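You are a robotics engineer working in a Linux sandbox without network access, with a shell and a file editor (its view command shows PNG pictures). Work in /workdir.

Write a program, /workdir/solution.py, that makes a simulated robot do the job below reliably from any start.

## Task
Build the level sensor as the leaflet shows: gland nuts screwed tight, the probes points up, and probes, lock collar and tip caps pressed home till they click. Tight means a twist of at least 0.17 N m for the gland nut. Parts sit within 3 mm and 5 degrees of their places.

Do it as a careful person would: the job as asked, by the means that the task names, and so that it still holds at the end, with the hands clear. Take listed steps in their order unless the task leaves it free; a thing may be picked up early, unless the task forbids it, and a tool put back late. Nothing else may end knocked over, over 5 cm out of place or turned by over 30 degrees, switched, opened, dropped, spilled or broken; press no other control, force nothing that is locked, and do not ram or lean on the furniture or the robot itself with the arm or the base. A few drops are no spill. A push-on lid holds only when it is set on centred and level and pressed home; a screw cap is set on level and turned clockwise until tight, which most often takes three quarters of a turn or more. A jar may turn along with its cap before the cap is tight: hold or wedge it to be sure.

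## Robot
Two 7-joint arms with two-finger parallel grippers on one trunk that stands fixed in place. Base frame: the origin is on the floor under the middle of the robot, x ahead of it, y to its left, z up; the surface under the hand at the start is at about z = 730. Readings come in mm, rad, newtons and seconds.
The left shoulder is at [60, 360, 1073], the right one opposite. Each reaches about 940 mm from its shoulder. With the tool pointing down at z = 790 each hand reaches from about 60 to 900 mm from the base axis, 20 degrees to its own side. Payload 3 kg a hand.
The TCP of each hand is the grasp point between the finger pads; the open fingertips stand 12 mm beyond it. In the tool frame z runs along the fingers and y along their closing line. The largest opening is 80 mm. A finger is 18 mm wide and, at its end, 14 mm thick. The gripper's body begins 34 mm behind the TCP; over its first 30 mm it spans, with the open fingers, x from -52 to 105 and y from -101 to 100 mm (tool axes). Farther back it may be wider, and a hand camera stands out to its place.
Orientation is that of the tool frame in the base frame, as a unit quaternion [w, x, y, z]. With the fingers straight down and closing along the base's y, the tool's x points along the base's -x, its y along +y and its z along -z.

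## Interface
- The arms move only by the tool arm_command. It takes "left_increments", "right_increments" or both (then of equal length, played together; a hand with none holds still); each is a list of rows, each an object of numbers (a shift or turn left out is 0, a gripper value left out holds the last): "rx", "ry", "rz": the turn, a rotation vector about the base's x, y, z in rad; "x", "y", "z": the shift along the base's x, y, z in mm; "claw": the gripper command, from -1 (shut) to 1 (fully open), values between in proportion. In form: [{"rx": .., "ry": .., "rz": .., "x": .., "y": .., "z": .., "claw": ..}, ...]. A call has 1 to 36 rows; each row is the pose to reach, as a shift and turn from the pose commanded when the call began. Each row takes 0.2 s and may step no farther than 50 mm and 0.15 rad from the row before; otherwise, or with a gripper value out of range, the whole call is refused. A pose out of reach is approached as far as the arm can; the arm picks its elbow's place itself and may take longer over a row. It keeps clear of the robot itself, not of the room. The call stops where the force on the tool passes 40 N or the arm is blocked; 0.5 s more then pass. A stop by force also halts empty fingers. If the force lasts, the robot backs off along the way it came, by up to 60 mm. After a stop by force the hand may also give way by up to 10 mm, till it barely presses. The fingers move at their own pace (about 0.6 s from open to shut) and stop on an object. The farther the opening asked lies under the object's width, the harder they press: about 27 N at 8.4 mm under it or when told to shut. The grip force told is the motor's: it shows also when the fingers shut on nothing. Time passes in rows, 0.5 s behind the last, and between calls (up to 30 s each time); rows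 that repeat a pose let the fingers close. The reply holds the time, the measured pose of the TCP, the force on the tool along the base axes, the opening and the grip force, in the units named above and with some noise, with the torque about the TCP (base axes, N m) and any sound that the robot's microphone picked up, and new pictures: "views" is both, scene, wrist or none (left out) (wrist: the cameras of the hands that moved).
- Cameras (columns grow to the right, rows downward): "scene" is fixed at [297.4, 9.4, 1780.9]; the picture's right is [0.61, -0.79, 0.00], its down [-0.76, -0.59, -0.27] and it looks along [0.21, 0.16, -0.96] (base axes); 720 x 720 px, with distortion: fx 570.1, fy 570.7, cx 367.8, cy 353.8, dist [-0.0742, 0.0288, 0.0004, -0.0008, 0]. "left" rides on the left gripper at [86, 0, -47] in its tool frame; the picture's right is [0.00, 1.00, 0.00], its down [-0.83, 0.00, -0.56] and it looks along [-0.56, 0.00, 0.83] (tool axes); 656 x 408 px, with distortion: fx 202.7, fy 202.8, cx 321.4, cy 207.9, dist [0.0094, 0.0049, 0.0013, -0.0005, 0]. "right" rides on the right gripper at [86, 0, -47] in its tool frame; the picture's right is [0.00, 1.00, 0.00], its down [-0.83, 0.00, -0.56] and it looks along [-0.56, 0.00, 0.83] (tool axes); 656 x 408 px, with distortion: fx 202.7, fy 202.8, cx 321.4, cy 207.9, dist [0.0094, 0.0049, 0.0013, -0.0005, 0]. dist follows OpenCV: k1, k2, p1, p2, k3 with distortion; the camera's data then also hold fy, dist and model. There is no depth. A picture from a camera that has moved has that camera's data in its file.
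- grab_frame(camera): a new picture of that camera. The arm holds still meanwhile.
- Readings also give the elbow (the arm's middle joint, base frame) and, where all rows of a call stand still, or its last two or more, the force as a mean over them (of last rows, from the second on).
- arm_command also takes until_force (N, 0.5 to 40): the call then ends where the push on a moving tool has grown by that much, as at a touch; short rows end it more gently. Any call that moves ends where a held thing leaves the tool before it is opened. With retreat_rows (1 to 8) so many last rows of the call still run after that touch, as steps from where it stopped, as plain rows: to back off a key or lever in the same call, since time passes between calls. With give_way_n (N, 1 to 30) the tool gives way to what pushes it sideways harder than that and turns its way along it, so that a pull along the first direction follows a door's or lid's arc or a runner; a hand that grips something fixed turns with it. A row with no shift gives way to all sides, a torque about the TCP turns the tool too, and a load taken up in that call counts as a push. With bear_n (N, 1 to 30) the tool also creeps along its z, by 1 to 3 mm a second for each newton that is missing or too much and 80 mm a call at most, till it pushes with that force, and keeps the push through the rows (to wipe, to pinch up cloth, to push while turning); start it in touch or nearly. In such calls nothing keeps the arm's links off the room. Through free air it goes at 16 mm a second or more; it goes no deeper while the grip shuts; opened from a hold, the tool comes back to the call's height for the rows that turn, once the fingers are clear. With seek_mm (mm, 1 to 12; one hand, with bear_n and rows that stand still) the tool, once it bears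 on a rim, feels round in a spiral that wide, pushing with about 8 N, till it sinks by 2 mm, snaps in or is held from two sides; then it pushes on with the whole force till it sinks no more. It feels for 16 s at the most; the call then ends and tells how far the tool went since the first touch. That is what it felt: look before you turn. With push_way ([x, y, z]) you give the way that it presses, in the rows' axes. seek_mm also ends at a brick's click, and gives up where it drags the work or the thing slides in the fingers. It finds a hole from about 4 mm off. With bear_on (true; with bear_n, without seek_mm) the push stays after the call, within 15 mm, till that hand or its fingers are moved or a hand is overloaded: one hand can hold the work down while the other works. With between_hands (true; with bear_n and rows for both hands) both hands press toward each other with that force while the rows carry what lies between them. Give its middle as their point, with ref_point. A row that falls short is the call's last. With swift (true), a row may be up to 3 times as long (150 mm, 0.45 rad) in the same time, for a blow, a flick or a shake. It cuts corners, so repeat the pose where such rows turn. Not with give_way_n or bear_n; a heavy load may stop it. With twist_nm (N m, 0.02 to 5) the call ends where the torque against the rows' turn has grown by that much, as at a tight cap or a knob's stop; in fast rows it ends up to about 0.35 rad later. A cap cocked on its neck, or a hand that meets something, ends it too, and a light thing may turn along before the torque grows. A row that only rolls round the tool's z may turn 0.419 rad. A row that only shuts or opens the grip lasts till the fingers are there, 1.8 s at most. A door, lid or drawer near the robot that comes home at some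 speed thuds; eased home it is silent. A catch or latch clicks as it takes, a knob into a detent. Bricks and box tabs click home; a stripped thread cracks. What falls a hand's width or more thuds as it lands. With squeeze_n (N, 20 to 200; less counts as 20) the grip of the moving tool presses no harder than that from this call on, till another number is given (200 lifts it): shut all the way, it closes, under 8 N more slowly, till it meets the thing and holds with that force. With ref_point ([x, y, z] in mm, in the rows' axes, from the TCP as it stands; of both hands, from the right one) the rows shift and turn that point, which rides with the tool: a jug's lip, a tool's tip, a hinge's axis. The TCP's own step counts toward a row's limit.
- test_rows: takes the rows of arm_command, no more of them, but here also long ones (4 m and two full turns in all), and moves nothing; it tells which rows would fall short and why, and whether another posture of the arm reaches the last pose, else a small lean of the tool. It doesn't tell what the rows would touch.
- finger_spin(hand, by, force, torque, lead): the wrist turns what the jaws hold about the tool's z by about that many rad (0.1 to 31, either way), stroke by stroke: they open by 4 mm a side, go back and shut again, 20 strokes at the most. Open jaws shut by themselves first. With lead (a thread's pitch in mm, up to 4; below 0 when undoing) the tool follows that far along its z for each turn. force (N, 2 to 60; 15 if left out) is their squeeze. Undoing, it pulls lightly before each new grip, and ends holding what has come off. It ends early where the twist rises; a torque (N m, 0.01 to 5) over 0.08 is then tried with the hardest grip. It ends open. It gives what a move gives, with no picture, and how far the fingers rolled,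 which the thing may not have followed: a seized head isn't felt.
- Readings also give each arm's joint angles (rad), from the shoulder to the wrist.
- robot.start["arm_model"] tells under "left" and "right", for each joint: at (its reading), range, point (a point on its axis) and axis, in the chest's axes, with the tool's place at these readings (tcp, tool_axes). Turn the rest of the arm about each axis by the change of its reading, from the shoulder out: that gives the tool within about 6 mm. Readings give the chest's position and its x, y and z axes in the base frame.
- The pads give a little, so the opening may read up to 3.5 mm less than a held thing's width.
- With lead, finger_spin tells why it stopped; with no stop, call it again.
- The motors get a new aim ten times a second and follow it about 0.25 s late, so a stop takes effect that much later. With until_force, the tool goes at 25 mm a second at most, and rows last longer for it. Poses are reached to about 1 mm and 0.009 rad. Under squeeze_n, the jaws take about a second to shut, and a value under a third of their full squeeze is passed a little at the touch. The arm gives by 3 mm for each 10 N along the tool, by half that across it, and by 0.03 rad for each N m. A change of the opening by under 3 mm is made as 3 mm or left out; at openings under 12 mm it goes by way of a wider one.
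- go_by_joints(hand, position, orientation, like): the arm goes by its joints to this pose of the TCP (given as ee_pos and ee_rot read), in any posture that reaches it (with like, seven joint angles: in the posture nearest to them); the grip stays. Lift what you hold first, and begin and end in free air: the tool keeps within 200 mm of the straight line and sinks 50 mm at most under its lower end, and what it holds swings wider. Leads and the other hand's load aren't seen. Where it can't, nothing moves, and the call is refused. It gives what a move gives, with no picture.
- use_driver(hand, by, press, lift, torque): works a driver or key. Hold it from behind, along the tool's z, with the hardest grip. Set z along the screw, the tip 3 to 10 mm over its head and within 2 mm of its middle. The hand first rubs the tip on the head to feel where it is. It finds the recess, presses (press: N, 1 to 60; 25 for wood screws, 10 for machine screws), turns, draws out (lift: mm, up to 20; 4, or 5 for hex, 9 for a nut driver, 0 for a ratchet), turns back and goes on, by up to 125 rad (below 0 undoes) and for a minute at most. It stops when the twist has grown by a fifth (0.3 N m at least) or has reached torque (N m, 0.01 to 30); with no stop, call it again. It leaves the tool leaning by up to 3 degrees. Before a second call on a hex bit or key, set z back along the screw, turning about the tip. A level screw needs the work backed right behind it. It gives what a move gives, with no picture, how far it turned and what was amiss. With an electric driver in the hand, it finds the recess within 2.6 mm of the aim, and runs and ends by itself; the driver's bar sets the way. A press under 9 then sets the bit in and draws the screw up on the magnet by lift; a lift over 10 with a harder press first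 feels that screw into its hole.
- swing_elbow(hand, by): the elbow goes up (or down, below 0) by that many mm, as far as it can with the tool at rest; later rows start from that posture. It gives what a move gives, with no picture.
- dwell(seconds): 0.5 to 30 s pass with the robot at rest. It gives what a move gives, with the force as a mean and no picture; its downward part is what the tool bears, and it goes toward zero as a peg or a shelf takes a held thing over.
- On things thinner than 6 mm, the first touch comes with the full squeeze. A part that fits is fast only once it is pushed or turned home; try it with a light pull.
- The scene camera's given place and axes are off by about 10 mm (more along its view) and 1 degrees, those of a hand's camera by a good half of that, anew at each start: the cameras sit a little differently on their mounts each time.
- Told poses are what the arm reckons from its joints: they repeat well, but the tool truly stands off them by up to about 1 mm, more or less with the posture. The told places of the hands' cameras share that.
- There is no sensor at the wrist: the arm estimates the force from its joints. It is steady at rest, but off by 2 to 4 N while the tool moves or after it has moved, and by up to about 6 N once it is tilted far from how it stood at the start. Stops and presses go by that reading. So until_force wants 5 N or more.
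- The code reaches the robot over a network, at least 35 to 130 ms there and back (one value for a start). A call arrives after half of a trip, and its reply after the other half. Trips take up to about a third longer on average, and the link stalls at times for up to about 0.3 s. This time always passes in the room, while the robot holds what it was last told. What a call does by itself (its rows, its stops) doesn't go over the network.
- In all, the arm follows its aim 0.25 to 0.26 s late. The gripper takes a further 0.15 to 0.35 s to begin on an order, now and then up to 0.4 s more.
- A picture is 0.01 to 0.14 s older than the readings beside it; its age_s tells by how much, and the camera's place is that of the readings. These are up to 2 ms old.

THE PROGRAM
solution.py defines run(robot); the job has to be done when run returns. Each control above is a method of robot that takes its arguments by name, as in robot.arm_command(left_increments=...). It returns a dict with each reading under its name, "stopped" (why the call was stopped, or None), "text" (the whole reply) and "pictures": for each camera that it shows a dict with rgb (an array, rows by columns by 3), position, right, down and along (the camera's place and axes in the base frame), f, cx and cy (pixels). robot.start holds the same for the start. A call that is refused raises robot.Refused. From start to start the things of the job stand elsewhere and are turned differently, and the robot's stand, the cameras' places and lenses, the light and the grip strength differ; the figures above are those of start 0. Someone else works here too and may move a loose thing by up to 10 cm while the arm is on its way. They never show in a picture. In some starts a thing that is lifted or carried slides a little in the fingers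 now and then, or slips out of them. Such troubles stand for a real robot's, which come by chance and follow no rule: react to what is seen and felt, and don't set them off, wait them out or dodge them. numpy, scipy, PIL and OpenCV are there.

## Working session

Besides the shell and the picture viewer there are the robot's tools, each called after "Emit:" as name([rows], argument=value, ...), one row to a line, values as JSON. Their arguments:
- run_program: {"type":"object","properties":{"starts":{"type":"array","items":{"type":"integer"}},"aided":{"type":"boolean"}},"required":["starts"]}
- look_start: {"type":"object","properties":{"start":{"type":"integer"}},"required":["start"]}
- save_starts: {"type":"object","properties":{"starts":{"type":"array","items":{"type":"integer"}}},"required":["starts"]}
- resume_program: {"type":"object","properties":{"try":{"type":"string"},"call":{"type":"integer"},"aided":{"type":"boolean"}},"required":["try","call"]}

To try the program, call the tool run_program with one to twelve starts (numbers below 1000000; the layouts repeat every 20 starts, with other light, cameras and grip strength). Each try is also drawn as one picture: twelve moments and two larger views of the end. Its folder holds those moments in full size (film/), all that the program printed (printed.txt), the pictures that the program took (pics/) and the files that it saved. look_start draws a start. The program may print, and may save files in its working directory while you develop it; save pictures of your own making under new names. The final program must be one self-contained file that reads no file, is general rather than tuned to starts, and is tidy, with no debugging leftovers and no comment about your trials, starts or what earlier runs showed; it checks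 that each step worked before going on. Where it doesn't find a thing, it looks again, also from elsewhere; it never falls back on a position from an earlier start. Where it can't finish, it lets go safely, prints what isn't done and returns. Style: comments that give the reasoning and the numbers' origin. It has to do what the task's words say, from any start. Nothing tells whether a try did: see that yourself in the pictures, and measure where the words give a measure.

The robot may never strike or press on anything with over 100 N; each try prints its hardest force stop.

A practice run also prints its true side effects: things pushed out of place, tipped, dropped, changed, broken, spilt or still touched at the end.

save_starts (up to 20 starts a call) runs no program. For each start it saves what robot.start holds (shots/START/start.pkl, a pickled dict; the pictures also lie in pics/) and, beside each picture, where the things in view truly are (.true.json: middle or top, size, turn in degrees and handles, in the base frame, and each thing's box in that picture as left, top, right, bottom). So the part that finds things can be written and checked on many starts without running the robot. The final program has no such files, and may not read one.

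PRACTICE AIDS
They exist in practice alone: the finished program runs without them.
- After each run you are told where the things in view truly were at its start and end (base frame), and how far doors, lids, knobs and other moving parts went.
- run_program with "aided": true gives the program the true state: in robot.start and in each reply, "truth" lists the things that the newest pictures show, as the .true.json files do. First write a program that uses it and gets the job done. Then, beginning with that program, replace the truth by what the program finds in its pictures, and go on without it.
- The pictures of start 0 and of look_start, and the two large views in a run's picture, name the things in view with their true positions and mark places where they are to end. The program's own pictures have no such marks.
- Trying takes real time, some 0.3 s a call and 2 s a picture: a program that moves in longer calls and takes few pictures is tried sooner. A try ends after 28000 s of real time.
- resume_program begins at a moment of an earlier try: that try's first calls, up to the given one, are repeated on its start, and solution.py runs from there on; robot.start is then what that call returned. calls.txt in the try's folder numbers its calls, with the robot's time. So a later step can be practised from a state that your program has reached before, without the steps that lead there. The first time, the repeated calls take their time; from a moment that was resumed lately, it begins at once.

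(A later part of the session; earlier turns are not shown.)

```bash
cd /workdir && cat src/30_things.py src/40_scene.py
```

```text
# ---------------------------------------------------------------------------
# The kit. Sizes are measured on the parts. Each shape has its origin in the
# middle of its foot, with x along its length and z up as it is built in.
# ---------------------------------------------------------------------------

TABLE = 730.
PITCH = 46.          # from stud to stud
BOARD_HEIGHT = 9.
SUPPORT_TOP = 21.    # over the table: gasket, plate and spacer wait on two ribs each
LEAFLET_LEAN = 29.


class Shape:
    """Convex solids, each (points, material), of which the first is the body. Solids of no
    material are only obstacles. Holes are rings of points in the top or the foot. `hold`
    is the height at which the middle of the pads takes the thing from above."""

    def __init__(self, name, solids, holes=(), hold=0., reversible=False):
        self.name, self.solids, self.holes, self.hold, self.reversible = name, solids, holes, hold, reversible
        body, self.material = solids[0]
        self.length, self.width, self.height = np.ptp(body, axis=0)
        self.round = abs(self.length - self.width) < 1
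        self.size = max(self.length, self.height)
        self.small = self.size < 30
        self.waist = body[body[:, 0] > self.length / 2 - 0.1, 2].max()   # up to here it has its full width
        self.skin = slab(self.length, self.width, (0, self.height), step=6)
        self.bulk = [points for points, _ in solids]


def turned(name, material, profile, holes, hold, reversible=False):
    return Shape(name, [(lathe(profile), material)], [lathe([hole]) for hole in holes], hold, reversible)


def bar(name, material, length, width, height, bore, hold):
    return Shape(name, [(slab(length, width, (0, height)), material)],
                 [lathe([(bore, height)], (k * PITCH, 0)) for k in (-1, 0, 1)], hold)


def board(name, fittings):
    return Shape(name, [(slab(260, 250, (0, BOARD_HEIGHT)), 'wood')] + fittings)


def ribs(x, y, length):
    return [(slab(length, 9, (BOARD_HEIGHT, SUPPORT_TOP), (x, y + side * 23)), None) for side in (-1, 1)]


def pins(radius, height, places, material='black'):
    return [(rod(radius, (BOARD_HEIGHT, BOARD_HEIGHT + height), at), material) for at in places]


HEAD = Shape('sensor head', [(slab(155.5, 75.3, (0.5, 43.5)), 'blue'), (slab(20, 20, (12, 32), (87, 0)), None)]
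             + [(rod(6, (44, 63.5), (k * PITCH, 0), 20), 'stud') for k in (-1, 0, 1)], hold=34)
GASKET = bar('gasket', 'rust', 136, 40, 4, bore=6.6, hold=5)
PLATE = bar('mounting plate', 'steel', 184, 50, 5, bore=6.6, hold=5)
SPACER = bar('spacer bar', 'white', 116, 22, 9, bore=2.6, hold=7)
NUT = turned('gland nut', 'brass', [(11.8, 0), (11.8, 14), (10.7, 18)], [(2.9, 18), (6.2, 0)], hold=14)
PROBE = turned('probe', 'steel', [(2, 0), (2, 191.5), (0.45, 199)], [], hold=176)
SLEEVES = {colour: turned(colour + ' sleeve', colour, [(5.8, 0), (5.8, 122)], [(2.5, 122), (2.5, 0)], 114, True)
           for colour in ('yellow', 'red', 'green')}
COLLAR = turned('lock collar', 'orange', [(7.8, 0), (7.8, 10)], [(2.3, 10), (2.3, 0)], 10, True)
CAP = turned('tip cap', 'black', [(5.8, 0), (5.8, 19.5), (3.8, 22)], [], hold=15)

# What the two boards hold in fixed slots, as (shape, x, y, height over the table).
ROD_SLOTS = [(GASKET, -62, 0, SUPPORT_TOP), (PLATE, 10, 0, SUPPORT_TOP)] + [(PROBE, 85, y, 13) for y in (-15, 35, 85)]
SLEEVE_SLOTS = [(SPACER, 20, 40, SUPPORT_TOP)] + [
    (SLEEVES[colour], 90, y, BOARD_HEIGHT) for colour, y in (('green', 20), ('yellow', -35), ('red', -90))]
ROD_BOARD = board('board of the probes', ribs(-62, 0, 50) + ribs(10, 0, 60)
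                  + [(slab(25, 129.3, (BOARD_HEIGHT, 43.2), (85.2, 35)), 'black')])
SLEEVE_BOARD = board('board of the sleeves', ribs(20, 40, 32) + pins(5, 6.5, [(-72, y) for y in (90, 40, -10)])
                     + pins(1.7, 8.5, [(-72, -59), (-72, -99), (-25, -99), (20, -58)], None)
                     + pins(2, 50, [slot[1:3] for slot in SLEEVE_SLOTS[1:]], None))
SLOTS = {ROD_BOARD: ROD_SLOTS, SLEEVE_BOARD: SLEEVE_SLOTS}

# An A3 sheet that leans back; as an obstacle it is a flight of steps.
LEAFLET = Shape('leaflet', [(carry(frame(tilt=LEAFLET_LEAN), slab(0.1, 420, (0, 301))), 'white')])
LEAFLET.bulk = [block((z * np.tan(np.radians(LEAFLET_LEAN)) - 3, 200), (-214, 214), (0, z + 4))
                for z in range(0, 263, 4)]


class Seat(namedtuple('Seat', 'shape stud foot mouth fastening')):
    """Where a part goes. The studs count -1, 0, 1 toward the cable gland.
    Over the table, the part's foot first meets the work at `mouth` and ends at `foot`."""

    def __str__(self):
        which = ('on the outer stud', 'in the middle', 'at the cable gland')[self.stud + 1]
        return f'{self.shape.name} {which}' if self.shape.round else self.shape.name


# The leaflet's steps. The heights add up from the head's top at 44, its studs' at 64
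# and the probes' points at 234.5.
STUDS = (1, 0, -1)
SEATS = ([Seat(GASKET, 0, 44, 64, 'lay'), Seat(PLATE, 0, 48, 64, 'lay')]
         + [Seat(NUT, stud, 53, 64, 'screw') for stud in STUDS]
         + [Seat(PROBE, stud, 35.5, 71, 'click') for stud in STUDS]
         + [Seat(SLEEVES[colour], stud, 71, 234.5, 'lay')
            for colour, stud in (('yellow', -1), ('red', 0), ('green', 1))]
         + [Seat(SPACER, 0, 193, 234.5, 'lay'), Seat(COLLAR, 0, 203, 234.5, 'click')]
         + [Seat(CAP, stud, 219.5, 234.5, 'click') for stud in STUDS])


class Part:
    """A thing and where it is believed to be."""

    def __init__(self, shape, pose):
        self.shape, self.pose = shape, pose
        self.failed = []      # the hands with which a go at it has failed
        self.detours = 0      # how often it has been put down on its way
        self.sought = False   # whether it has been looked for since it went astray

    @property
    def foot(self):
        return self.pose[:3, 3]

    @property
    def axis(self):
        return self.pose[:3, 2]

    @property
    def middle(self):
        return carry(self.pose, (0, 0, self.shape.height / 2))

    @property
    def stands_tall(self):
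        return self.shape.round and not self.shape.small and abs(self.axis[2]) > 0.95

    @property
    def solids(self):
        return [carry(self.pose, points) for points, _ in self.shape.solids]

    def contains(self, point, margin=0.):
        sides = np.array([self.shape.length, self.shape.width, self.shape.height])
        return (np.abs((point - self.middle) @ self.pose[:3, :3]) < sides / 2 + margin).all()

    def end_for_end(self):
        return Part(self.shape, self.pose @ frame((0, 0, self.shape.height), tilt=180))

    def outlines_from(self, view):
        """The (points, material) that have an outline in this view. A hole seen at a slant has none."""
        eye = carry(inverse(self.pose), view.camera()[:3, 3])
        facing = [hole for hole in self.shape.holes
                  if (eye - hole[0])[2] * np.sign(hole[0, 2] - 1) > 0.4 * np.linalg.norm(eye - hole[0])]
        solids = [solid for solid in self.shape.solids if solid[1]]
        if self.shape in (PLATE, SPACER):   # their sides are as dull as the table; only the face that looks up is light
            (body, material), axis = solids[0], np.argmax(abs(self.pose[2, :3]))
            heights = body[:, axis] * self.pose[2, axis]
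            solids = [(body[heights > heights.mean()], material)]
        return solids + [(hole, 'hole') for hole in facing]


def resting(shape, place, ground, yaw, tilt=0.):
    """A part with its middle over `place` and its lowest point on the ground."""
    lift = abs(np.cos(np.radians(tilt))) * shape.height / 2 + np.sin(np.radians(tilt)) * shape.width / 2
    return Part(shape, frame((*place[:2], ground + lift), yaw, tilt) @ frame((0, 0, -shape.height / 2)))


# ---------------------------------------------------------------------------
# The scene: all that is known to be on the table.
# ---------------------------------------------------------------------------

Fit = namedtuple('Fit', 'part score')

SEEN = 0.4   # fits to the real parts score 0.5 to 0.8, fits to anything else under 0.35


class Scene:
    def __init__(self):
        self.boards, self.parts = [], []
        self.astray = []   # parts that were dropped, or weren't seen where they had been
        self.table = np.array([[-2e3, -2e3], [2e3, 2e3]])   # its near right and far left corner

    def lose(self, part):
        self.parts.remove(part)
        self.astray.append(part)
        part.sought = False

    def regain(self, part, pose):
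        self.astray = [other for other in self.astray if other is not part]
        self.parts = [other for other in self.parts if other is not part] + [part]
        part.pose = pose

    def move_board(self, plank, pose):
        """Put a board in another place, along with what stands on it."""
        change = pose @ inverse(plank.pose)
        for part in self.parts + self.astray:
            if (np.abs(carry(inverse(plank.pose), part.middle)[:2]) < (130, 125)).all():
                part.pose = change @ part.pose
        plank.pose = pose

    def within_room(self, points):
        """Walls stand behind and left of the table, and a rack right of its far half."""
        (near, right), far_left = self.table
        in_rack = (points[:, 0] > near + 380) & (points[:, 1] < right)
        return not ((points[:, :2] > far_left - 10).any() or in_rack.any())

    def ground(self, without=()):
        """The relief of all that is broad enough for a part to rest on."""
        broad = [thing for thing in self.boards + self.parts
                 if not thing.shape.round and thing.shape is not LEAFLET and thing not in without]
        return Relief([thing.solids[0] for thing in broad], 0.5)

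    def on_table(self, points):
        return ((points[..., :2] > self.table[0] + 8) & (points[..., :2] < self.table[1])).all(-1)

    def solids(self, without=()):
        """The convex pieces that block the view. The thin pins don't, and parts may stand on them."""
        return ([solid for each in self.boards for solid in each.solids[1:] if np.ptp(solid[:, 0]) > 5]
                + [solid for part in self.parts if part not in without for solid in part.solids])

    def relief(self, margin, without=()):
        unseen = [part for part in self.astray if part.stands_tall]   # they may well be there all the same
        return Relief([carry(thing.pose, points) for thing in self.boards + self.parts + unseen
                       if thing not in without for points in thing.shape.bulk], margin)

    def masks(self, part, views, without=()):
        """For each view, the pixels where nothing is in front of the part."""
        solids, masks = self.solids(without), []
        for view in views:
            eye = view.camera()[:3, 3]
            masks.append(view.clear_of([solid for solid in solids if hides(solid, part, eye)]))
        return masks

    def fit(self, part, views, doubt, masks=None, pivot=None, reaches=(6, 3, 2, 2)):
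        """Move a copy of the part onto its edges in the views. `doubt` is how far it may
        shift along and turn about the axes of `pivot`; those of the base if left out."""
        masks = masks or self.masks(part, views, [part])
        pivot = frame(part.middle) if pivot is None else pivot
        local = inverse(pivot) @ part.pose
        drawn = {view: part.outlines_from(view) for view in views}

        def outlines(x, view):
            pose = pivot @ nudge(x) @ local
            return [(view.project(carry(pose, points)), material) for points, material in drawn[view]]

        x, on_edges = adjust(outlines, doubt, views, masks, reaches)
        moved = Part(part.shape, pivot @ nudge(x) @ local)
        return Fit(moved, on_edges * np.sqrt((streak if part.shape is PROBE else contrast)(moved, views, masks)))

    def slots(self, plank):
        """The parts as they stand on a board before anything has been taken from it."""
        return [Part(shape, plank.pose @ frame(place, 90)) for shape, *place in SLOTS[plank.shape]]

    def discover(self, shape, middle, reach, views, count):
        """Up to `count` things of this shape that the scene doesn't hold yet."""
        spots = self.spots(shape, middle, reach, views, 2 * count + 1)
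        spots += [[part] for plank in self.boards for part in self.slots(plank)
                  if part.shape is shape and apart(part.middle, middle) < reach]
        found, ground = [], self.ground()
        for part, score in sorted((self.best(guesses, views) for guesses in spots), key=lambda fit: -fit.score):
            known = any(other.contains(part.middle, 5 * (other.shape is shape))
                        for other in self.parts + found if other.shape is not LEAFLET)
            possible = self.on_table(part.middle) and part.middle[2] > ground.at(part.middle) - 2
            if score > SEEN and possible and not known:
                found.append(part)
        return found[:count]

    def spots(self, shape, middle, reach, views, count, without=()):
        """Where the colour of this shape gathers, as lists of the poses that it may have there."""
        alike = [part.solids[0] for part in self.parts if part not in without and part.shape in (shape, LEAFLET)]
        if shape is CAP:
            alike += [solid for plank in self.boards for solid, (_, material) in zip(plank.solids, plank.shape.solids)
                      if material == 'black']
        masks, ground = [view.clear_of(alike) for view in views], self.ground(without)
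        if not shape.small and shape is not HEAD:
            return [[part] for part in self.hunt(shape, middle, reach, views, masks, count, without)]

        if shape is HEAD:   # slanting views smear it out; where all of them agree, it is
            chart = Chart(middle, reach, 4)
            layer = np.mean([chart.of('blue', TABLE + z, views, masks) for z in (4, 22, 40)], 0) ** 2
            found = chart.peaks(lambda yaw: chart.cover(layer, yaw, HEAD.length, HEAD.width),
                                range(0, 180, 5), 15, count)
            return [[resting(HEAD, place, TABLE, yaw)] for score, place, yaw in found if score > 0.12]

        chart = Chart(middle, reach, 2)
        layer = chart.of(shape.material, ground.at(chart.xy) + shape.width / 2, views, masks)
        found = chart.peaks(lambda yaw: chart.patch(layer, yaw, 0.9 * shape.size, 0.9 * shape.width, 6),
                            range(0, 180, 15), 15, count)
        return [[resting(shape, place, ground.at(place), *attitude)
                 for attitude in [(0, 0), (0, 180), *itertools.product(yaw + np.arange(0, 360, 45), (45, 90))]]
                for score, place, yaw in found if score > 0.12]

    def hunt(self, shape, middle, reach, views, masks, count, without):
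        """A long thing may lean any way. Lay it through pairs of points that have its colour, and
        let the best of these trials climb to where the colour is on its body and not round it."""
        material, chance = 'glint' if shape is PROBE else shape.material, np.random.default_rng(0)
        rim = np.array([shape.size / 2 + 6, shape.width / 2 + 4, 0])
        body = block((0.48 * -shape.size, 0.48 * shape.size), np.array([-0.3, 0.3]) * shape.width, (0, 0), 9)
        halo = block(*np.c_[-rim, rim], 9)
        halo, props = halo[(np.abs(halo[:, :2]) > rim[:2] - 0.1).any(1)], self.relief(3, without)
        ground = self.ground(without)

        def colour(points):
            possible = (points[..., 2] > ground.at(points) - 2) & self.on_table(points)
            return np.where(possible, likeness(material, points, views, masks), -0.3)

        def merit(places, turns):
            on, around = (places[:, None] + np.einsum('nij,mj->nmi', turns.as_matrix(), each) for each in (body, halo))
            afloat = (on[..., 2] - props.at(on)).min(1) - shape.width / 2
            return colour(on).mean(1) - likeness(material, around, views, masks).mean(1) - ramp(afloat, 2, 60)

        points = chance.uniform((-reach, -reach, 0), (reach, reach, 1), (1000, 1000, 3)) + (*middle[:2], 0)
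        points[..., 2] = ground.at(points) + 0.5 * shape.size * points[..., 2] ** 2   # most of a thing lies low
        points = points.reshape(-1, 3)[np.argsort(-colour(points).ravel())[:1200]]
        first, second = points[chance.integers(len(points), size=(2, 20000))]
        x, y, z = (second - first).T
        turns = Rotation.from_euler('ZYX', np.c_[np.arctan2(y, x), -np.arctan2(z, np.hypot(x, y)),
                                                 chance.uniform(-1.6, 1.6, len(x))])
        places = (first + second) / 2
        order = np.argsort(-merit(places, turns))
        order = order[np.sort(np.unique(np.round(places[order] / 25), axis=0, return_index=True)[1])[:30]]
        places, turns = places[order], turns[order]
        for scale in np.geomspace(1, 0.15, 12):
            steps = scale * chance.normal(0, (25, 1 + shape.width / 8, 4, 0.5, 0.06, 0.06), (len(order), 60, 6))
            steps *= chance.random(steps.shape) < 0.5
            steps[:, 0], parents = 0, np.repeat(np.arange(len(order)), 60)
            shifts, twists = np.split(steps.reshape(-1, 6), 2, axis=1)
            places = places[parents] + turns[parents].apply(shifts)
            turns = turns[parents] * Rotation.from_rotvec(twists)
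            merits = merit(places, turns)
            order = merits.reshape(-1, 60).argmax(1) + 60 * np.arange(len(order))
            places, turns, merits = places[order], turns[order], merits[order]

        found = []
        for index in np.argsort(-merits):
            pose = pose_of(places[index], turns[int(index)].as_matrix())
            pose = pose @ frame(tilt=90) if shape.round else pose @ frame(roll=180 * (pose[2, 2] < 0))
            part = Part(shape, pose @ frame((0, 0, -shape.height / 2)))
            if merits[index] > 0.15 and all(np.linalg.norm(part.middle - other.middle) > 25 for other in found):
                found.append(part)
        return found[:count]

    def best(self, guesses, views, without=()):
        """The best fit that comes of these guesses at one thing."""
        shape = guesses[0].shape
        masks = self.masks(guesses[0], views, without)
        tipping = 20 if shape.small else 6
        doubt = (4, 4, 4, tipping, tipping, 20)
        if shape is PROBE and guesses[0].stands_tall:   # holder and head keep it upright; lines near it mislead
            guesses = [Part(shape, frame(guess.middle + (x, y, -shape.height / 2)))
                       for guess in guesses for x, y in itertools.product((0, -2.5, 2.5), repeat=2)]
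            doubt = (2, 2, 0, 0, 0, 0)
        fits = [self.fit(guess, views, doubt, masks, reaches=(7, 4, 3) if shape.width < 30 else (12, 8, 5, 3))
                for guess in guesses]
        fits = [self.fit(fit.part, views, doubt, masks, reaches=(4, 3, 2, 2))
                for fit in sorted(fits, key=lambda fit: -fit.score)[:3]]
        best = max(fits, key=lambda fit: fit.score)
        if best.part.stands_tall:
            return best

        # Most things stand or lie level; the pictures have to show it clearly if one doesn't.
        fits = [best]
        if shape.round:
            fits.append(self.fit(best.part.end_for_end(), views, doubt, masks, reaches=(3, 2, 2)))
        ranked, ground = [(fit.score, fit) for fit in fits], self.ground(without)
        props = ground if shape.small else self.relief(0.5, without)
        for part in [fit.part for fit in fits] + (guesses if len(guesses) == 1 else []):
            tilt = 90 * round(tilt_of(part.pose) / 90) if shape.round else 0
            under = props.at(part.middle + (0 if shape.small else 0.6) * (carry(part.pose, shape.skin) - part.middle))
            level = resting(shape, part.middle, under[under < part.middle[2] + 4].max(initial=TABLE),
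                            bearing(part.axis if shape.round else part.pose[:, 0]), tilt)
            fit = self.fit(level, views, (3, 3, 0.7, 0, 0, 10), masks, reaches=(4, 3, 2, 2))
            if abs(fit.part.middle[2] - level.middle[2]) < 2.5:
                fit.part.pose[2, 3] = level.pose[2, 3]
            ranked.append((fit.score + ({0: 0.06, 90: 0.04, 180: 0}[tilt] if shape.round else 0.1), fit))

        def sunk(fit):
            return ground.at(fit.part.middle) + min(shape.width, shape.height) / 2 - fit.part.middle[2]

        best = max(ranked, key=lambda pair: pair[0] - (sunk(pair[1]) > 2))[1]
        best.part.pose[2, 3] += np.clip(sunk(best), 0, 2)
        return best


def hides(solid, part, eye):
    """Whether the solid is in front of the part: it is on the eye's side of the plane that parts them best."""
    own = part.solids[0]
    ring = np.array([heading(yaw) for yaw in range(0, 360, 15)])
    normals = np.vstack([UP, -UP, ring, (ring if part.shape.round else ring[:, ::-1]) @ part.pose[:3, :3].T])
    near, far = (solid @ normals.T).min(0), (own @ normals.T).max(0)
    best = np.argmax(near - far)
    if near[best] - far[best] < -2.5:   # one is threaded through the other
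        return np.ptp(solid[:, :2], axis=0).max() > np.ptp(own[:, :2], axis=0).max() and part.shape is not PROBE
    return eye @ normals[best] > far[best]


def contrast(part, views, masks):
    """How much more the part's colour shows on its body than just around it, from 0 to 1."""
    inside, around = [], []
    for view, mask in zip(views, masks):
        zones = np.zeros_like(mask)
        view.paint(zones, part.solids[0], 1, rim=3)
        view.paint(zones, part.solids[0], 2)
        inside.append(view.look(part.shape.material)[zones * mask == 2])
        around.append(view.look(part.shape.material)[zones * mask == 1])
    inside, around = np.concatenate(inside), np.concatenate(around)
    return max(inside.mean() - around.mean(), 0) if len(inside) and len(around) else 0


def streak(part, views, masks):
    """A probe mirrors its surroundings and has no colour of its own. This tells how
    much of it differs in the same way from what is on its left and on its right."""
    axis = carry(part.pose, np.outer(spread(0, part.shape.height - 8, 3), UP))
    differences = []
    for view, mask in zip(views, masks):
        pixels = view.project(axis)
        aside = unit(np.cross(axis - view.camera()[:3, 3], part.axis))
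        aside = view.project(axis + aside * part.shape.width / 2) - pixels
        aside *= 1 + 2 / np.maximum(np.linalg.norm(aside, axis=1), 0.1)[:, None]   # two pixels beyond its edge
        on, left, right = (view.colours(pixels + side * aside) for side in (0, -1, 1))
        differences.append(((on - left) * (on - right)).sum(1)[sample(mask, pixels) > 0])
    differences = np.concatenate(differences)
    return ramp(differences, 20, 150).sum() / max(len(differences), 15)


def by_its_ends(probe, views, masks):
    """Shift a fallen probe lengthwise, and turn it end for end if need be, till its light falls off as it should:
    at once at the foot, over 7.5 mm at the point. Blur spreads the light but keeps its sum. The score is about 1."""
    along, shifts = np.arange(-50, 250, 0.5), np.arange(-40, 40.1, 0.5)
    axis, merits = carry(probe.pose, np.outer(along, UP)), np.zeros((2, len(shifts)))
    for view, mask in zip(views, masks):
        eye = view.camera()[:3, 3]
        aside = unit(np.cross(axis - eye, probe.axis))
        pixels = view.project(axis[:, None] + spread(-6, 6, 0.25)[:, None] * aside[:, None])
        pale = view.colours(pixels)[..., ::2].min(2)
        left, right = pale[:, :4].mean(1), pale[:, -4:].mean(1)
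        light = np.maximum(pale - np.maximum(left, right)[:, None] - 5, 0).sum(1) / 4
        on_plain_ground = (sample(mask, pixels).min(1) > 0) & (np.abs(left - right) < 25) & (left < 150)
        for turned_round, (end, inward) in itertools.product((0, 1), ((0, 1), (PROBE.height, -1))):
            depth = inward * (along - end - shifts[:, None])
            window = on_plain_ground & (np.abs(depth - 4) < 9)
            model = window * ramp(depth, -0.5, 0.5 if (end > 0) == turned_round else 7.5)
            explained, flat = ((each @ light) ** 2 / ((each ** 2).sum(1) + 1e-9) for each in (model, 1. * window))
            merit = -np.log(1.02 - np.maximum(explained - flat, 0) / (window @ light ** 2 - flat + 300))
            sharpness = min(120 / np.linalg.norm(carry(probe.pose, UP * end) - eye), 1) ** 2
            merits[turned_round] += sharpness * (merit + 4 * maximum_filter1d(merit, 13))   # a view may be 3 mm off
    turned_round, index = np.unravel_index(np.argmax(merits), merits.shape)
    moved = Part(PROBE, probe.pose @ frame(UP * shifts[index]))
    return Fit(moved.end_for_end() if turned_round else moved, merits.max() / 60)


class Relief:
    """The height of the things over each mm of the table, widened by a margin. A hand that
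    is above it can also come and go straight up."""

    CORNER, SIZE = np.array([0, -700]), np.array([1200, 1800])

    def __init__(self, solids, margin):
        self.top = np.full(self.SIZE, TABLE, np.float32)
        for solid in sorted(solids, key=lambda solid: solid[:, 2].max()):
            hull = cv2.convexHull(np.round((solid[:, :2] - self.CORNER)[:, ::-1] * 8).astype(np.int32))
            cv2.fillConvexPoly(self.top, hull, solid[:, 2].max(), cv2.LINE_8, 3)
            cv2.polylines(self.top, [hull], True, solid[:, 2].max(), round(2 * margin), cv2.LINE_8, 3)

    def at(self, points):
        cells = np.clip(np.round(points[..., :2] - self.CORNER).astype(int), 0, self.SIZE - 1)
        return self.top[cells[..., 0], cells[..., 1]]

    def depth_of(self, points):
        return np.max(self.at(points) - points[:, 2])


# Palm, plug, camera and wrist in tool axes, as points so close that no probe slips between them.
HAND_BOXES = (((-32, 32), (-103, 103), (-160, -34)), ((-53, -25), (-21, 21), (-110, -44)),
              ((25, 106), (-24, 24), (-110, -34)), ((-60, 60), (-60, 60), (-270, -160)))
HAND_BODY, HAND_CORNERS = (np.vstack([block(*box, step) for box in HAND_BOXES]) for step in (6, 300))
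FOREARM = np.vstack([rod(55, spread(-60, 130, 24), (-back, 0)) for back in (0, 70, 140)])


@lru_cache(maxsize=None)
def finger_points(gap):
    return np.vstack([block(*box, 3) for box in finger_boxes(gap)])


class Clearance:
    """Tells how far a hand has to be raised to be clear of the scene. Its body, which is known less
    well than the fingers, keeps a wider margin, and the arm, which picks its own posture, the widest."""

    def __init__(self, scene, margin, without=(), hand=None):
        self.near, self.wide = (scene.relief(each, without) for each in (margin, margin + min(margin + 1, 6)))
        self.hand, self.widest = hand, hand and scene.relief(min(10 + 8 * margin, 100), without)

    def lift(self, stance, gaps, load=()):
        pose = stance.pose
        points = np.vstack([finger_points(round(gap)) for gap in gaps] + [np.reshape(load, (-1, 3))])
        return max(self.near.depth_of(carry(pose, points)) + 0.7, self.wide.depth_of(carry(pose, HAND_BODY)) + 3,
                   self.widest.depth_of(self.hand.forearm_points(stance)) + 12 if self.hand else -np.inf)
```

```bash
cd /workdir && cat src/50_hand.py src/65_work.py src/68_holds.py
```

```text
# ---------------------------------------------------------------------------
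# The hands.
# ---------------------------------------------------------------------------

class Mishap(Exception):
    """Something went wrong that another go may put right."""

    weight = 1   # how many goes it counts for


class NoWay(Mishap):
    """None of the ways to do something is clear and in reach."""


class NotFound(Mishap):
    """A thing is nowhere on the table."""

    weight = 6


class Link:
    """The robot, its newest readings, and how often a click fit was heard to take or to come loose."""

    def __init__(self, robot):
        self.robot, self.reading, self.snaps, self.pops = robot, robot.start, 0, 0

    def call(self, control, **arguments):
        try:
            self.reading = getattr(self.robot, control)(**arguments)
        except self.robot.Refused as refusal:
            raise Mishap(f'the robot refused a move: {refusal}') from None
        heard = str(self.reading.get('heard', ''))
        self.snaps, self.pops = self.snaps + heard.count('snap'), self.pops + heard.count('pop')
        return self.reading['stopped']


# One way to do something: the stance to go to, one that has to be in reach from
# there, the opening to arrive with and the width that the fingers will shut on.
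Choice = namedtuple('Choice', 'cost stance then gap width', defaults=(None, None, None))


class Hand:
    WIDE = 80.
    SPAN = 712.   # from the shoulder to the wrist; the stretched arm makes 719

    def __init__(self, link, scene, side):
        self.link, self.scene, self.side = link, scene, side
        self.leftward = 1 if side == 'left' else -1
        self.shoulder = np.array(link.reading['chest position']) + (60, 360 * self.leftward, 0)
        self.rest = np.array([330., 90 + 470 * self.leftward, 1100.])   # out of the other hand's way
        self.easy_joints = list(link.reading[side + '_joint angles'])
        self.lens = Lens(link.reading['pictures'][side])
        self.margin = 30.   # until the camera is calibrated, things may stand 15 mm off
        self.load = self.grip = self.load_width = None   # the part in the fingers and its pose in tool axes
        self.offers = 0                                  # how often it has been brought to its seat in this grip

    @property
    def tool(self):
        w, *xyz = self.link.reading[self.side + '_ee_rot']
        return pose_of(self.link.reading[self.side + '_ee_pos'], Rotation.from_quat([*xyz, w]).as_matrix())

    @property
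    def gap(self):
        return self.link.reading[self.side + '_finger_gap']

    @property
    def push(self):
        return self.link.reading[self.side + '_ft_force'][2]

    @property
    def stance(self):
        return self.wound(Stance.of(self.tool))

    @property
    def load_points(self):
        return carry(self.grip, self.load.shape.skin) if self.load else ()

    def twist(self, stance):
        """How far the last joint is from the middle of its range, which runs 164 degrees each way."""
        return wrap(stance.yaw - bearing(stance.place - self.shoulder) + 45 * self.leftward)

    def wound(self, stance):
        """The same pose, with the whole turns of its yaw as the wrist has them."""
        return stance._replace(yaw=bearing(stance.place - self.shoulder) - 45 * self.leftward + self.twist(stance))

    def posture(self, stance):
        """With the elbow up: the wrist's place from the shoulder, the axis that it rolls about and the one that it
        bends about. It is 207 mm behind the TCP and 88 mm aside; upper arm and forearm are 327 and 393 mm long."""
        along = stance.pose[:3, 2]
        behind = stance.place - 207 * along - self.shoulder
        aside = outward = unit(behind - (behind @ along) * along)
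        for _ in range(2):
            wrist = behind - 88 * aside
            span = np.linalg.norm(wrist)
            dip = np.arccos(wrist[2] / span) + np.arccos(np.clip((span ** 2 + 393 ** 2 - 327 ** 2) / 786 / span, -1, 1))
            forearm = frame(yaw=bearing(wrist), tilt=np.degrees(dip) + 12)[:3, 2]   # the elbow is set off by 12 degrees
            aside = unit(forearm - (forearm @ along) * along) * np.sign(forearm @ outward)
        return wrist, forearm, np.cross(aside, along)

    def forearm_points(self, stance):
        """The wrist is a drum 110 mm thick; the forearm comes to it on the side toward the other arm."""
        wrist, forearm, hinge = self.posture(stance)
        axes = np.array([forearm, np.cross(hinge, forearm), -self.leftward * hinge])
        return self.shoulder + wrist + FOREARM @ axes

    def strain(self, stance):
        """A cost for stances near the limits of the arm or the room."""
        wrist, forearm, _ = self.posture(stance)
        pose, span, twist = stance.pose, np.linalg.norm(wrist), abs(self.twist(stance))
        if not 200 < span < self.SPAN or twist > 150 or not self.scene.within_room(carry(pose, HAND_CORNERS)):
            return np.inf
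        # The wrist bends only one way from straight: down and toward the robot.
        bend = np.cross(forearm, pose[:3, 2]) @ heading(bearing(wrist) + 90)
        return (0.5 * max(span - self.SPAN + 25, 0) + 0.02 * twist + 0.2 * max(twist - 120, 0)
                + 100 * max(0.1 - bend, 0))

    def rows(self, path):
        start, last, rows = self.tool, np.zeros(3), []
        for stance in path:
            turn = Rotation.from_matrix(stance.pose[:3, :3] @ start[:3, :3].T).as_rotvec()
            if np.linalg.norm(turn - last) > np.pi:   # past half a turn, the vector would jump
                turn *= 1 - 2 * np.pi / np.linalg.norm(turn)
            last = turn
            rows.append(dict(zip(('x', 'y', 'z', 'rx', 'ry', 'rz'), [*(stance.place - start[:3, 3]), *turn])))
        return rows

    def send(self, rows, **options):
        """Play rows. With until_force, tells whether they ended at a touch; any other stop is a mishap."""
        rows = [{name: float(value) for name, value in row.items()} for row in rows]
        stopped = self.link.call('arm_command', **{self.side + '_increments': rows}, **options)
        upset = stopped and 'until_force' not in options
        if self.load:
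            self.load.pose = self.tool @ self.grip
            if upset:
                self.link.call('dwell', seconds=1.5)   # for the fingers to close, if they are empty
            if not self.shut_on(self.load_width):
                lost, self.load = self.load, None
                self.scene.lose(lost)
                raise Mishap(f'the {lost.shape.name} slipped out of the fingers')
        if upset:
            raise Mishap(f'the {self.side} arm was stopped: {stopped}')
        return bool(stopped)

    def shut_on(self, width):
        return abs(self.gap + 0.5 - width) < 2   # the pads give by about 0.5 mm

    def claw(self, gap):
        """Drive the fingers; tells whether they were left to finish. A stop by force halts them."""
        return not self.link.call('arm_command', **{self.side + '_increments': [{'claw': float(gap / 40 - 1)}]})

    def open(self, gap):
        gap = min(gap, self.WIDE)
        if abs(self.gap - gap) > 1.5 and not any(self.claw(gap) for _ in range(3)):
            raise Mishap(f'the {self.side} fingers are blocked')

    def take(self, part, width):
        if not (self.claw(0) and self.shut_on(width)):
            self.open(max(self.gap, width) + 8)
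            raise Mishap(f'the fingers did not shut on the {part.shape.name}')
        grip = inverse(self.tool) @ part.pose
        if part.shape is not HEAD and abs(grip[1, 2]) < 0.5:   # flat pads centre a thing and turn it parallel
            grip = frame((grip[0, 3], 0, grip[2, 3]), tilt=np.degrees(np.arctan2(grip[0, 2], grip[2, 2])))
        self.load, self.grip, self.load_width, self.offers = part, grip, width, 0
        part.pose = self.tool @ grip

    def regrip(self, pose):
        """Take note that the load sits otherwise in the fingers."""
        self.load.pose, self.grip = pose, inverse(self.tool) @ pose

    def release(self):
        self.load = None
        self.open(self.load_width + 9)

    def follow(self, *stances, pace=40.):
        """Go through these stances, `pace` mm to a row; tells whether the arm got there."""
        path = path_through([self.stance, *map(self.wound, stances)], pace, 7)
        for first in range(0, len(path), 35):
            stretch = path[first:first + 35]
            rows = self.rows(stretch)
            self.send(rows + rows[-1:])
            short = inverse(self.tool) @ stretch[-1].pose
            if np.linalg.norm(short[:3, 3]) > 8 or Rotation.from_matrix(short[:3, :3]).magnitude() > 0.06:
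                return False
        return True

    def move(self, stance, pace):
        if not self.follow(stance, pace=pace):
            raise NoWay(f'the {self.side} arm fell short')

    def settle(self, miss):
        """Shift till miss() is nought. The arm falls short of a small step, so it may take some goes."""
        for _ in range(3):
            if np.linalg.norm(miss()) > 0.3:
                self.send([dict(zip('xyz', miss()))] * 2)

    def rise(self, by):
        if by > 0.1:
            self.send([{'z': z} for z in spread(0, by, 15)[1:]])

    def lower(self, by, force, pace=4.):
        """Go straight down till the push has grown by `force`; tells whether it did."""
        return by > 0.1 and self.send([{'z': -z} for z in spread(0, by, max(pace, by / 35))[1:]], until_force=force)

    def route(self, goal, gap, room):
        """The way across from over the start to over the goal, no higher than the things on it call for.
        A load is kept low, so that it hasn't far to fall, but over any small part that may have strayed."""
        start, goal = self.stance, self.wound(goal)
        inner = [start, goal]
        if abs(goal.yaw - start.yaw) > 20:   # a hand that leans far can't swing round, nor one near a wall
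            inner = [end._replace(lean=np.clip(end.lean, -35, 35)) for end in inner]
            if not all(self.scene.within_room(carry(step.pose, HAND_CORNERS)) for step in path_through(inner, 30, 10)):
                inner = [end._replace(place=np.r_[np.clip(end.place[:2], *self.scene.table + ((0, 220), (-220, -220))),
                                                  end.place[2]]) for end in inner]
        corners = [end.raised(-end.place[2]) for end in (start, *inner, goal)]
        steps, load = [corners[0], *path_through(corners, 12, 4)], self.load_points
        over = 18 if self.load else 8   # a load may slide down by 9 mm
        needs = np.array([room.lift(step, [gap], load) + over for step in steps])
        needs[0] = room.lift(steps[0], [self.gap, (self.gap + gap) / 2, gap], load) + over
        ends = np.maximum([start.place[2], goal.place[2]], needs[[0, -1]])
        if self.load:
            needs[[0, -1]] = ends
            needs = np.maximum(needs, [TABLE + 32 - carry(step.pose, load)[:, 2].min() for step in steps])
            away = np.abs(np.subtract.outer(*[np.arange(len(steps))] * 2))
            heights = (needs - 18 * np.maximum(away - 2, 0)).max(1)   # it climbs steeply, and is up two steps early
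        else:
            heights = np.linspace(*np.maximum(ends, needs.max()), len(steps))
        return [step.raised(height) for step, height in zip(steps, heights)]

    def reaches(self, way, ends):
        path = [way[0], *path_through(way, 90, 20)[-33:], *map(self.wound, ends)]
        rows = [{name: float(value) for name, value in row.items()} for row in self.rows(path)]
        return 'fall short' not in self.link.robot.test_rows(**{self.side + '_increments': rows})['text']

    def travel(self, choices, untangled=False):
        """Go by the cheapest of the choices that the arm can follow through, and return it."""
        room, failed = Clearance(self.scene, self.margin, [self.load], self), []
        for choice in sorted((each for each in choices if each.cost < np.inf), key=lambda each: each.cost):
            goal, gap = choice.stance, choice.gap or self.gap
            if len(failed) > 20 or any(np.abs(goal.pose - other.pose)[:3, :3].max() < 0.1
                                       and apart(goal.place, other.place) < 30 for other in failed):
                continue
            way = self.route(goal, gap, room)
            if self.reaches(way, [goal, choice.then or goal]):
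                self.rise(way[0].place[2] - self.stance.place[2])
                self.open(gap)
                if self.follow(*way[1:], pace=25 if self.load else 40) and self.descend(goal, room):
                    return choice
            failed.append(goal)
        if failed and not untangled:
            self.untangle()
            return self.travel(choices, untangled=True)
        raise NoWay(f'the {self.side} arm found no way to where it has to go')

    def descend(self, goal, room):
        """Go down so slowly that a hit would stay under 100 N, and in stages if the forearm
        has little room. Tells whether the arm got there."""
        cramped = room.widest.depth_of(self.forearm_points(goal)) > -12
        for stance in path_through([self.stance, self.wound(goal)], 60 if cramped else 1e3, 90):
            self.raise_elbow(30 if cramped else 120)
            if self.stance.place[2] > stance.place[2] + 1.5 and not self.follow(stance, pace=14):
                return False
        return True

    def raise_elbow(self, allowed):
        """Left to itself the elbow drifts sideways, where the wall and the tall parts are."""
        aside = heading(bearing(carry(self.tool, (0, 0, -207)) - self.shoulder) + 90)
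        if abs((self.link.reading[self.side + '_elbow'] - self.shoulder) @ aside) > allowed:
            with suppress(Mishap):
                self.link.call('swing_elbow', hand=self.side, by=250)

    def unwind(self):
        """Roll the wrist back to the middle of its range."""
        roll = self.leftward * (self.link.reading[self.side + '_joint angles'][6] + np.pi / 4)
        if abs(roll) > 0.2:
            self.send([dict(zip(('rx', 'ry', 'rz'), angle * self.tool[:3, 2])) for angle in spread(0, roll, 0.14)[1:]])

    def untangle(self):
        """Get back to a posture like the first. The move may sag by 50 mm, and the leaflet is 265 mm high."""
        height = TABLE + 340 + (self.load.shape.size if self.load else 0) / 2
        self.rise(height - self.stance.place[2])
        self.unwind()
        if self.stance.place[2] > height - 20:
            self.link.call('go_by_joints', hand=self.side, position=[*map(float, self.rest[:2]), float(height + 30)],
                           orientation=[0, 0, 1, 0], like=self.easy_joints)

    def park(self):
        if apart(self.stance.place, self.rest) > 20:
            self.travel([Choice(abs(yaw), Stance(self.rest, yaw)) for yaw in (0, -45, 45)])

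    def look(self):
        picture = self.link.robot.grab_frame(camera=self.side)['pictures'][self.side]
        return View(picture, self.lens, self.tool, self.gap)

    def look_round(self, target, count, rise=25., without=(), best_slant=30.):
        """Pictures of a place from different sides, as near as the surroundings allow. `rise` is the
        least height of the TCP over it. A slant of 30 degrees shows top and side, in the picture's middle."""
        gap, load = self.gap if self.load else self.WIDE, self.load_points
        room = Clearance(self.scene, self.margin, [self.load], self)
        blocking, choices = self.scene.relief(2, [self.load, *without]), []
        for yaw, ahead, lean in itertools.product(range(0, 360, 15), (130, 70, 25, -20, -70), (0, -25, 35)):
            stance = Stance(target + heading(yaw) * ahead + UP * rise, yaw, lean)   # leaning, the hand reaches further
            stance = self.wound(stance.raised(max(room.lift(stance, [gap], load) + 9, 0)))
            sight = carry(stance.pose, (86, 0, -47)) - target
            slant = np.degrees(np.arctan2(-sight @ heading(yaw), sight[2]))
            hidden = blocking.depth_of(target + np.linspace(0.15, 1, 60)[:, None] * sight) > 0
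            if -5 < slant + lean < 72:   # the picture's height
                cost = 0.3 * np.linalg.norm(sight) + abs(slant - best_slant) + 80 * hidden + 70 * bool(lean)
                choices.append(Choice(cost + self.strain(stance), stance, gap=gap))

        views, yaws = [], []
        for _ in range(count):
            def further_cost(yaw):
                alike = sum(max(75 - abs(wrap(yaw - used)), 0) for used in yaws)
                return 1.5 * alike + 0.1 * abs(yaw - self.stance.yaw)
            chosen = self.travel([each._replace(cost=each.cost + further_cost(each.stance.yaw)) for each in choices])
            yaws.append(chosen.stance.yaw)
            views.append(self.look())
        return views


# ---------------------------------------------------------------------------
# The work: the head and all that is threaded onto it.
# ---------------------------------------------------------------------------

class Work:
    def __init__(self, link, scene, head):
        self.link, self.scene, self.head = link, scene, head
        self.built = {}      # seat: part, whether it is home or not
        self.fast = set()    # the seats where the twist has risen or a click has been heard
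        self.done = set()
        self.doubted = []    # the click fits to press again, because one of them was heard to come loose
        self.pops = 0        # as many as have been accounted for

    @property
    def parts(self):
        return [self.head, *self.built.values()]

    @property
    def clicked(self):
        return [seat for seat in SEATS if seat.fastening == 'click' and seat in self.fast]

    @property
    def loose(self):
        return self.link.snaps - self.link.pops < len(self.clicked)

    def next_seat(self):
        if not self.loose:
            self.doubted = []
        elif self.link.pops > self.pops:   # the newest is the likeliest; a cap passes the push on to its probe
            capped = [seat.stud for seat in self.clicked if seat.shape is CAP]
            self.doubted = [seat for seat in self.clicked[::-1] if not (seat.shape is PROBE and seat.stud in capped)]
        self.pops = self.link.pops
        return next(iter(self.doubted + [seat for seat in SEATS if seat not in self.done]), None)

    def move(self, pose):
        change = pose @ inverse(self.head.pose)
        for part in self.built.values():
            part.pose = change @ part.pose
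        self.head.pose = pose

    def fit_from(self, pose, views):
        self.move(pose)
        return self.scene.fit(self.head, views, (3, 3, 0, 0, 0, 2))

    def track(self, views):
        """Tell whether the head is about where it was. One view is enough for that, but it takes two to measure it."""
        was = self.head.pose
        fit = self.fit_from(was, views)
        if len(views) == 1:
            return fit.score > 0.6 * SEEN
        if fit.score < 0.55 or apart(fit.part.foot, was[:3, 3]) > 3:   # it may have caught the long sides alone
            fit = max((self.fit_from(fit.part.pose @ frame((x, 0, 0)), views) for x in (0, -12, 12, -24, 24)),
                      key=lambda fit: fit.score)
        self.move(fit.part.pose if fit.score > SEEN else was)
        return fit.score > SEEN

    def find_again(self, hand):
        """Look for the head after someone has moved it, from so high up that no probe can be met."""
        scene, middle = self.scene, self.head.middle
        views = hand.look_round(middle, 4, 260, self.parts, best_slant=25)
        spots = scene.spots(HEAD, middle, 160, views, 2, self.parts)
        fits = [scene.best(guesses, views, self.parts) for guesses in spots]
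        found, score = max(fits, key=lambda fit: fit.score, default=(None, 0))
        if score > 0.25:   # the plate hides much of it
            yaw = bearing(self.head.pose[:, 0])
            self.move(frame((*found.foot[:2], TABLE), yaw + wrap(bearing(found.pose[:, 0]) - yaw, 180)))
        raise Mishap('the sensor head was not where it had been')

    def mouth(self, seat):
        """The pose of a part as its foot meets the work."""
        return self.head.pose @ frame((seat.stud * PITCH, 0, seat.mouth))

    def home(self, seat):
        return self.head.pose @ frame((seat.stud * PITCH, 0, seat.foot))

    def is_in(self, part, seat):
        """Whether a part has gone a good way into its seat."""
        return (apart(part.foot, self.mouth(seat)[:3, 3]) < 5 and tilt_of(part.pose) < 12
                and -4 < part.foot[2] - TABLE - seat.foot < 0.75 * (seat.mouth - seat.foot))

    def is_home(self, part, seat):
        fast = seat.fastening == 'lay' or seat in self.fast and seat not in self.doubted
        return fast and part.foot[2] - TABLE - seat.foot < 2.5 and tilt_of(part.pose) < 4

    def found_in(self, seat, views):
        """The part that the pictures show in a seat, home or not."""
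        scene, mouth, expected = self.scene, self.mouth(seat), self.built.pop(seat, None)
        spare = [part for part in scene.astray + scene.parts if part.shape is seat.shape and part not in self.parts]
        part = expected or min(spare, key=lambda part: apart(part.foot, mouth[:3, 3]))
        if part is not expected and part in scene.parts and apart(part.foot, mouth[:3, 3]) > 20:
            return None
        guesses = [Part(seat.shape, frame(UP * (z - seat.mouth)) @ mouth)
                   for z in spread(seat.foot, (seat.foot + 3 * seat.mouth) / 4, 8)[:5]]
        masks = scene.masks(guesses[0], views, [part])
        fits = [scene.fit(guess, views, (1, 1, 2, 1, 1, 1), masks, reaches=(4, 3, 2, 2)) for guess in guesses]
        fit = max(fits, key=lambda fit: fit.score + 0.08 * (fit is fits[0]))
        if fit.score > 0.7 * SEEN and self.is_in(fit.part, seat):
            scene.regain(part, fit.part.pose)
            self.built[seat] = part
            return part
        if expected in scene.parts:
            scene.lose(expected)
        return None


# ---------------------------------------------------------------------------
# Ways to hold a part.
# ---------------------------------------------------------------------------

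# `width` is what the pads shut on, `span` what they have to get round, and `touch`
# a line of points, 1 mm apart, along which they meet the part.
Hold = namedtuple('Hold', 'cost stance width span touch')

PAD_MIDDLE = 4.   # beyond the TCP


def line(start, end):
    return np.linspace(start, end, int(np.linalg.norm(np.subtract(end, start))) + 1)


def pads_at(place, stance):
    return stance._replace(place=place - PAD_MIDDLE * stance.pose[:3, 2])


def holds_on_bar(part):
    shape, level = part.shape, frame(yaw=bearing(part.pose[:, 0]))
    height = min(shape.hold, shape.height)
    touch = carry(part.pose, line((-shape.length / 2, 0, height), (shape.length / 2, 0, height)))
    slides = [0, -8, 8] + [share * shape.length for share in (-0.4, -0.32, -0.25, 0.25, 0.32, 0.4) if shape is not HEAD]
    for turn, lean, slide in itertools.product((0, 180), (0, -15, 15, -30, 30), slides):
        stance = Stance.of((part.pose if tilt_of(part.pose) > 4 else level) @ frame(yaw=turn, tilt=lean) @ FINGERS_DOWN)
        if abs(stance.roll) < 55:   # fingers that slant need more room to come straight down
            yield Hold(abs(slide) + abs(lean), pads_at(carry(part.pose, (slide, 0, shape.hold)), stance), shape.width,
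                       shape.width + 24 * np.tan(np.radians(abs(stance.roll))), touch)


def holds_on_round(part):
    shape, yaw = part.shape, bearing(part.axis)
    touch = carry(part.pose, line((0, 0, 0), UP * shape.waist))
    leans = (0, -12, 12, -20, 24, -30, 36, 48, 62, 76)
    if not 8 < tilt_of(part.pose) < 172:
        ways = [(0, each, 0, 0) for each in range(0, 360, 10)]
    elif shape.small:   # the pads straighten one that they meet askew
        ways = [(1.5 * abs(slide) + abs(skew), yaw + turn + skew, slide, skew) for turn, slide, skew
                in itertools.product((0, 180), (0, -3, 3, -6, 6), (0, -14, 14, -27, 27))]
    else:
        ways = [(0.1 * abs(slide), yaw + turn, slide, 0) for turn in (0, 180)
                for slide in spread(-shape.height / 2, shape.height / 2, 12)]
    for (cost, each, slide, skew), lean in itertools.product(ways, leans):
        stance = Stance(part.middle, each, lean)
        slide -= (shape.hold - shape.height / 2) * (part.axis @ stance.pose[:3, 2])
        yield Hold(cost + 0.4 * abs(lean), pads_at(part.middle + part.axis * slide, stance), shape.width,
                   shape.width + 0.8 * shape.height * np.sin(np.radians(abs(skew))), touch)

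    if shape.small and abs(tilt_of(part.pose) - 90) < 15:   # by its ends, to get it away from what it lies against
        touch = line(part.middle - UP * shape.width / 3, part.middle + UP * shape.width / 3)
        for turn, lean, slide in itertools.product((90, 270), leans[:7], (0, -3, 3, -6, 6)):
            stance = pads_at(part.middle + heading(yaw + turn) * slide, Stance(part.middle, yaw + turn, lean))
            yield Hold(60 + abs(slide) + 0.4 * abs(lean), stance, shape.height, shape.height, touch)


def holds_near(holds, count, shape, chance):
    """Holds that lie between the regular ones, for the tightest places. Only a small part may be met askew."""
    near = []
    for hold in itertools.islice(itertools.cycle(holds), count):
        pads, angles = carry(hold.stance.pose, UP * PAD_MIDDLE), chance.normal(0, (7 * shape.small, 5, 2 * shape.round))
        near.append(hold._replace(stance=pads_at(pads, Stance(pads, *angles + hold.stance[1:])),
                                  span=hold.span + 18 * abs(np.radians(angles[0]))))
    return near


def bite(stance, touch):
    """How many mm of the line lie well inside the pads."""
    x, _, z = carry(inverse(stance.pose), touch).T
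    return ramp(np.minimum(9 - abs(x), 9 - abs(z - 3)), 0, 2.5).sum()


def meets_palm(stance, part):
    x, _, z = carry(inverse(stance.pose) @ part.pose, part.shape.skin).T
    return ((-57 < x) & (x < 110) & (z < -30)).any()


def upright_lean(grip):
    return np.degrees(np.arctan2(grip[0, 2], -grip[2, 2]))


def carrying(grip, pose, yaw):
    """The stance that holds a part with this grip upright at the place of `pose`."""
    stance = Stance(np.zeros(3), yaw, upright_lean(grip))
    return stance.shifted(pose[:3, 3] - stance.pose[:3, :3] @ grip[:3, 3])


def least(choices):
    return min((choice.cost for choice in choices), default=np.inf)
```

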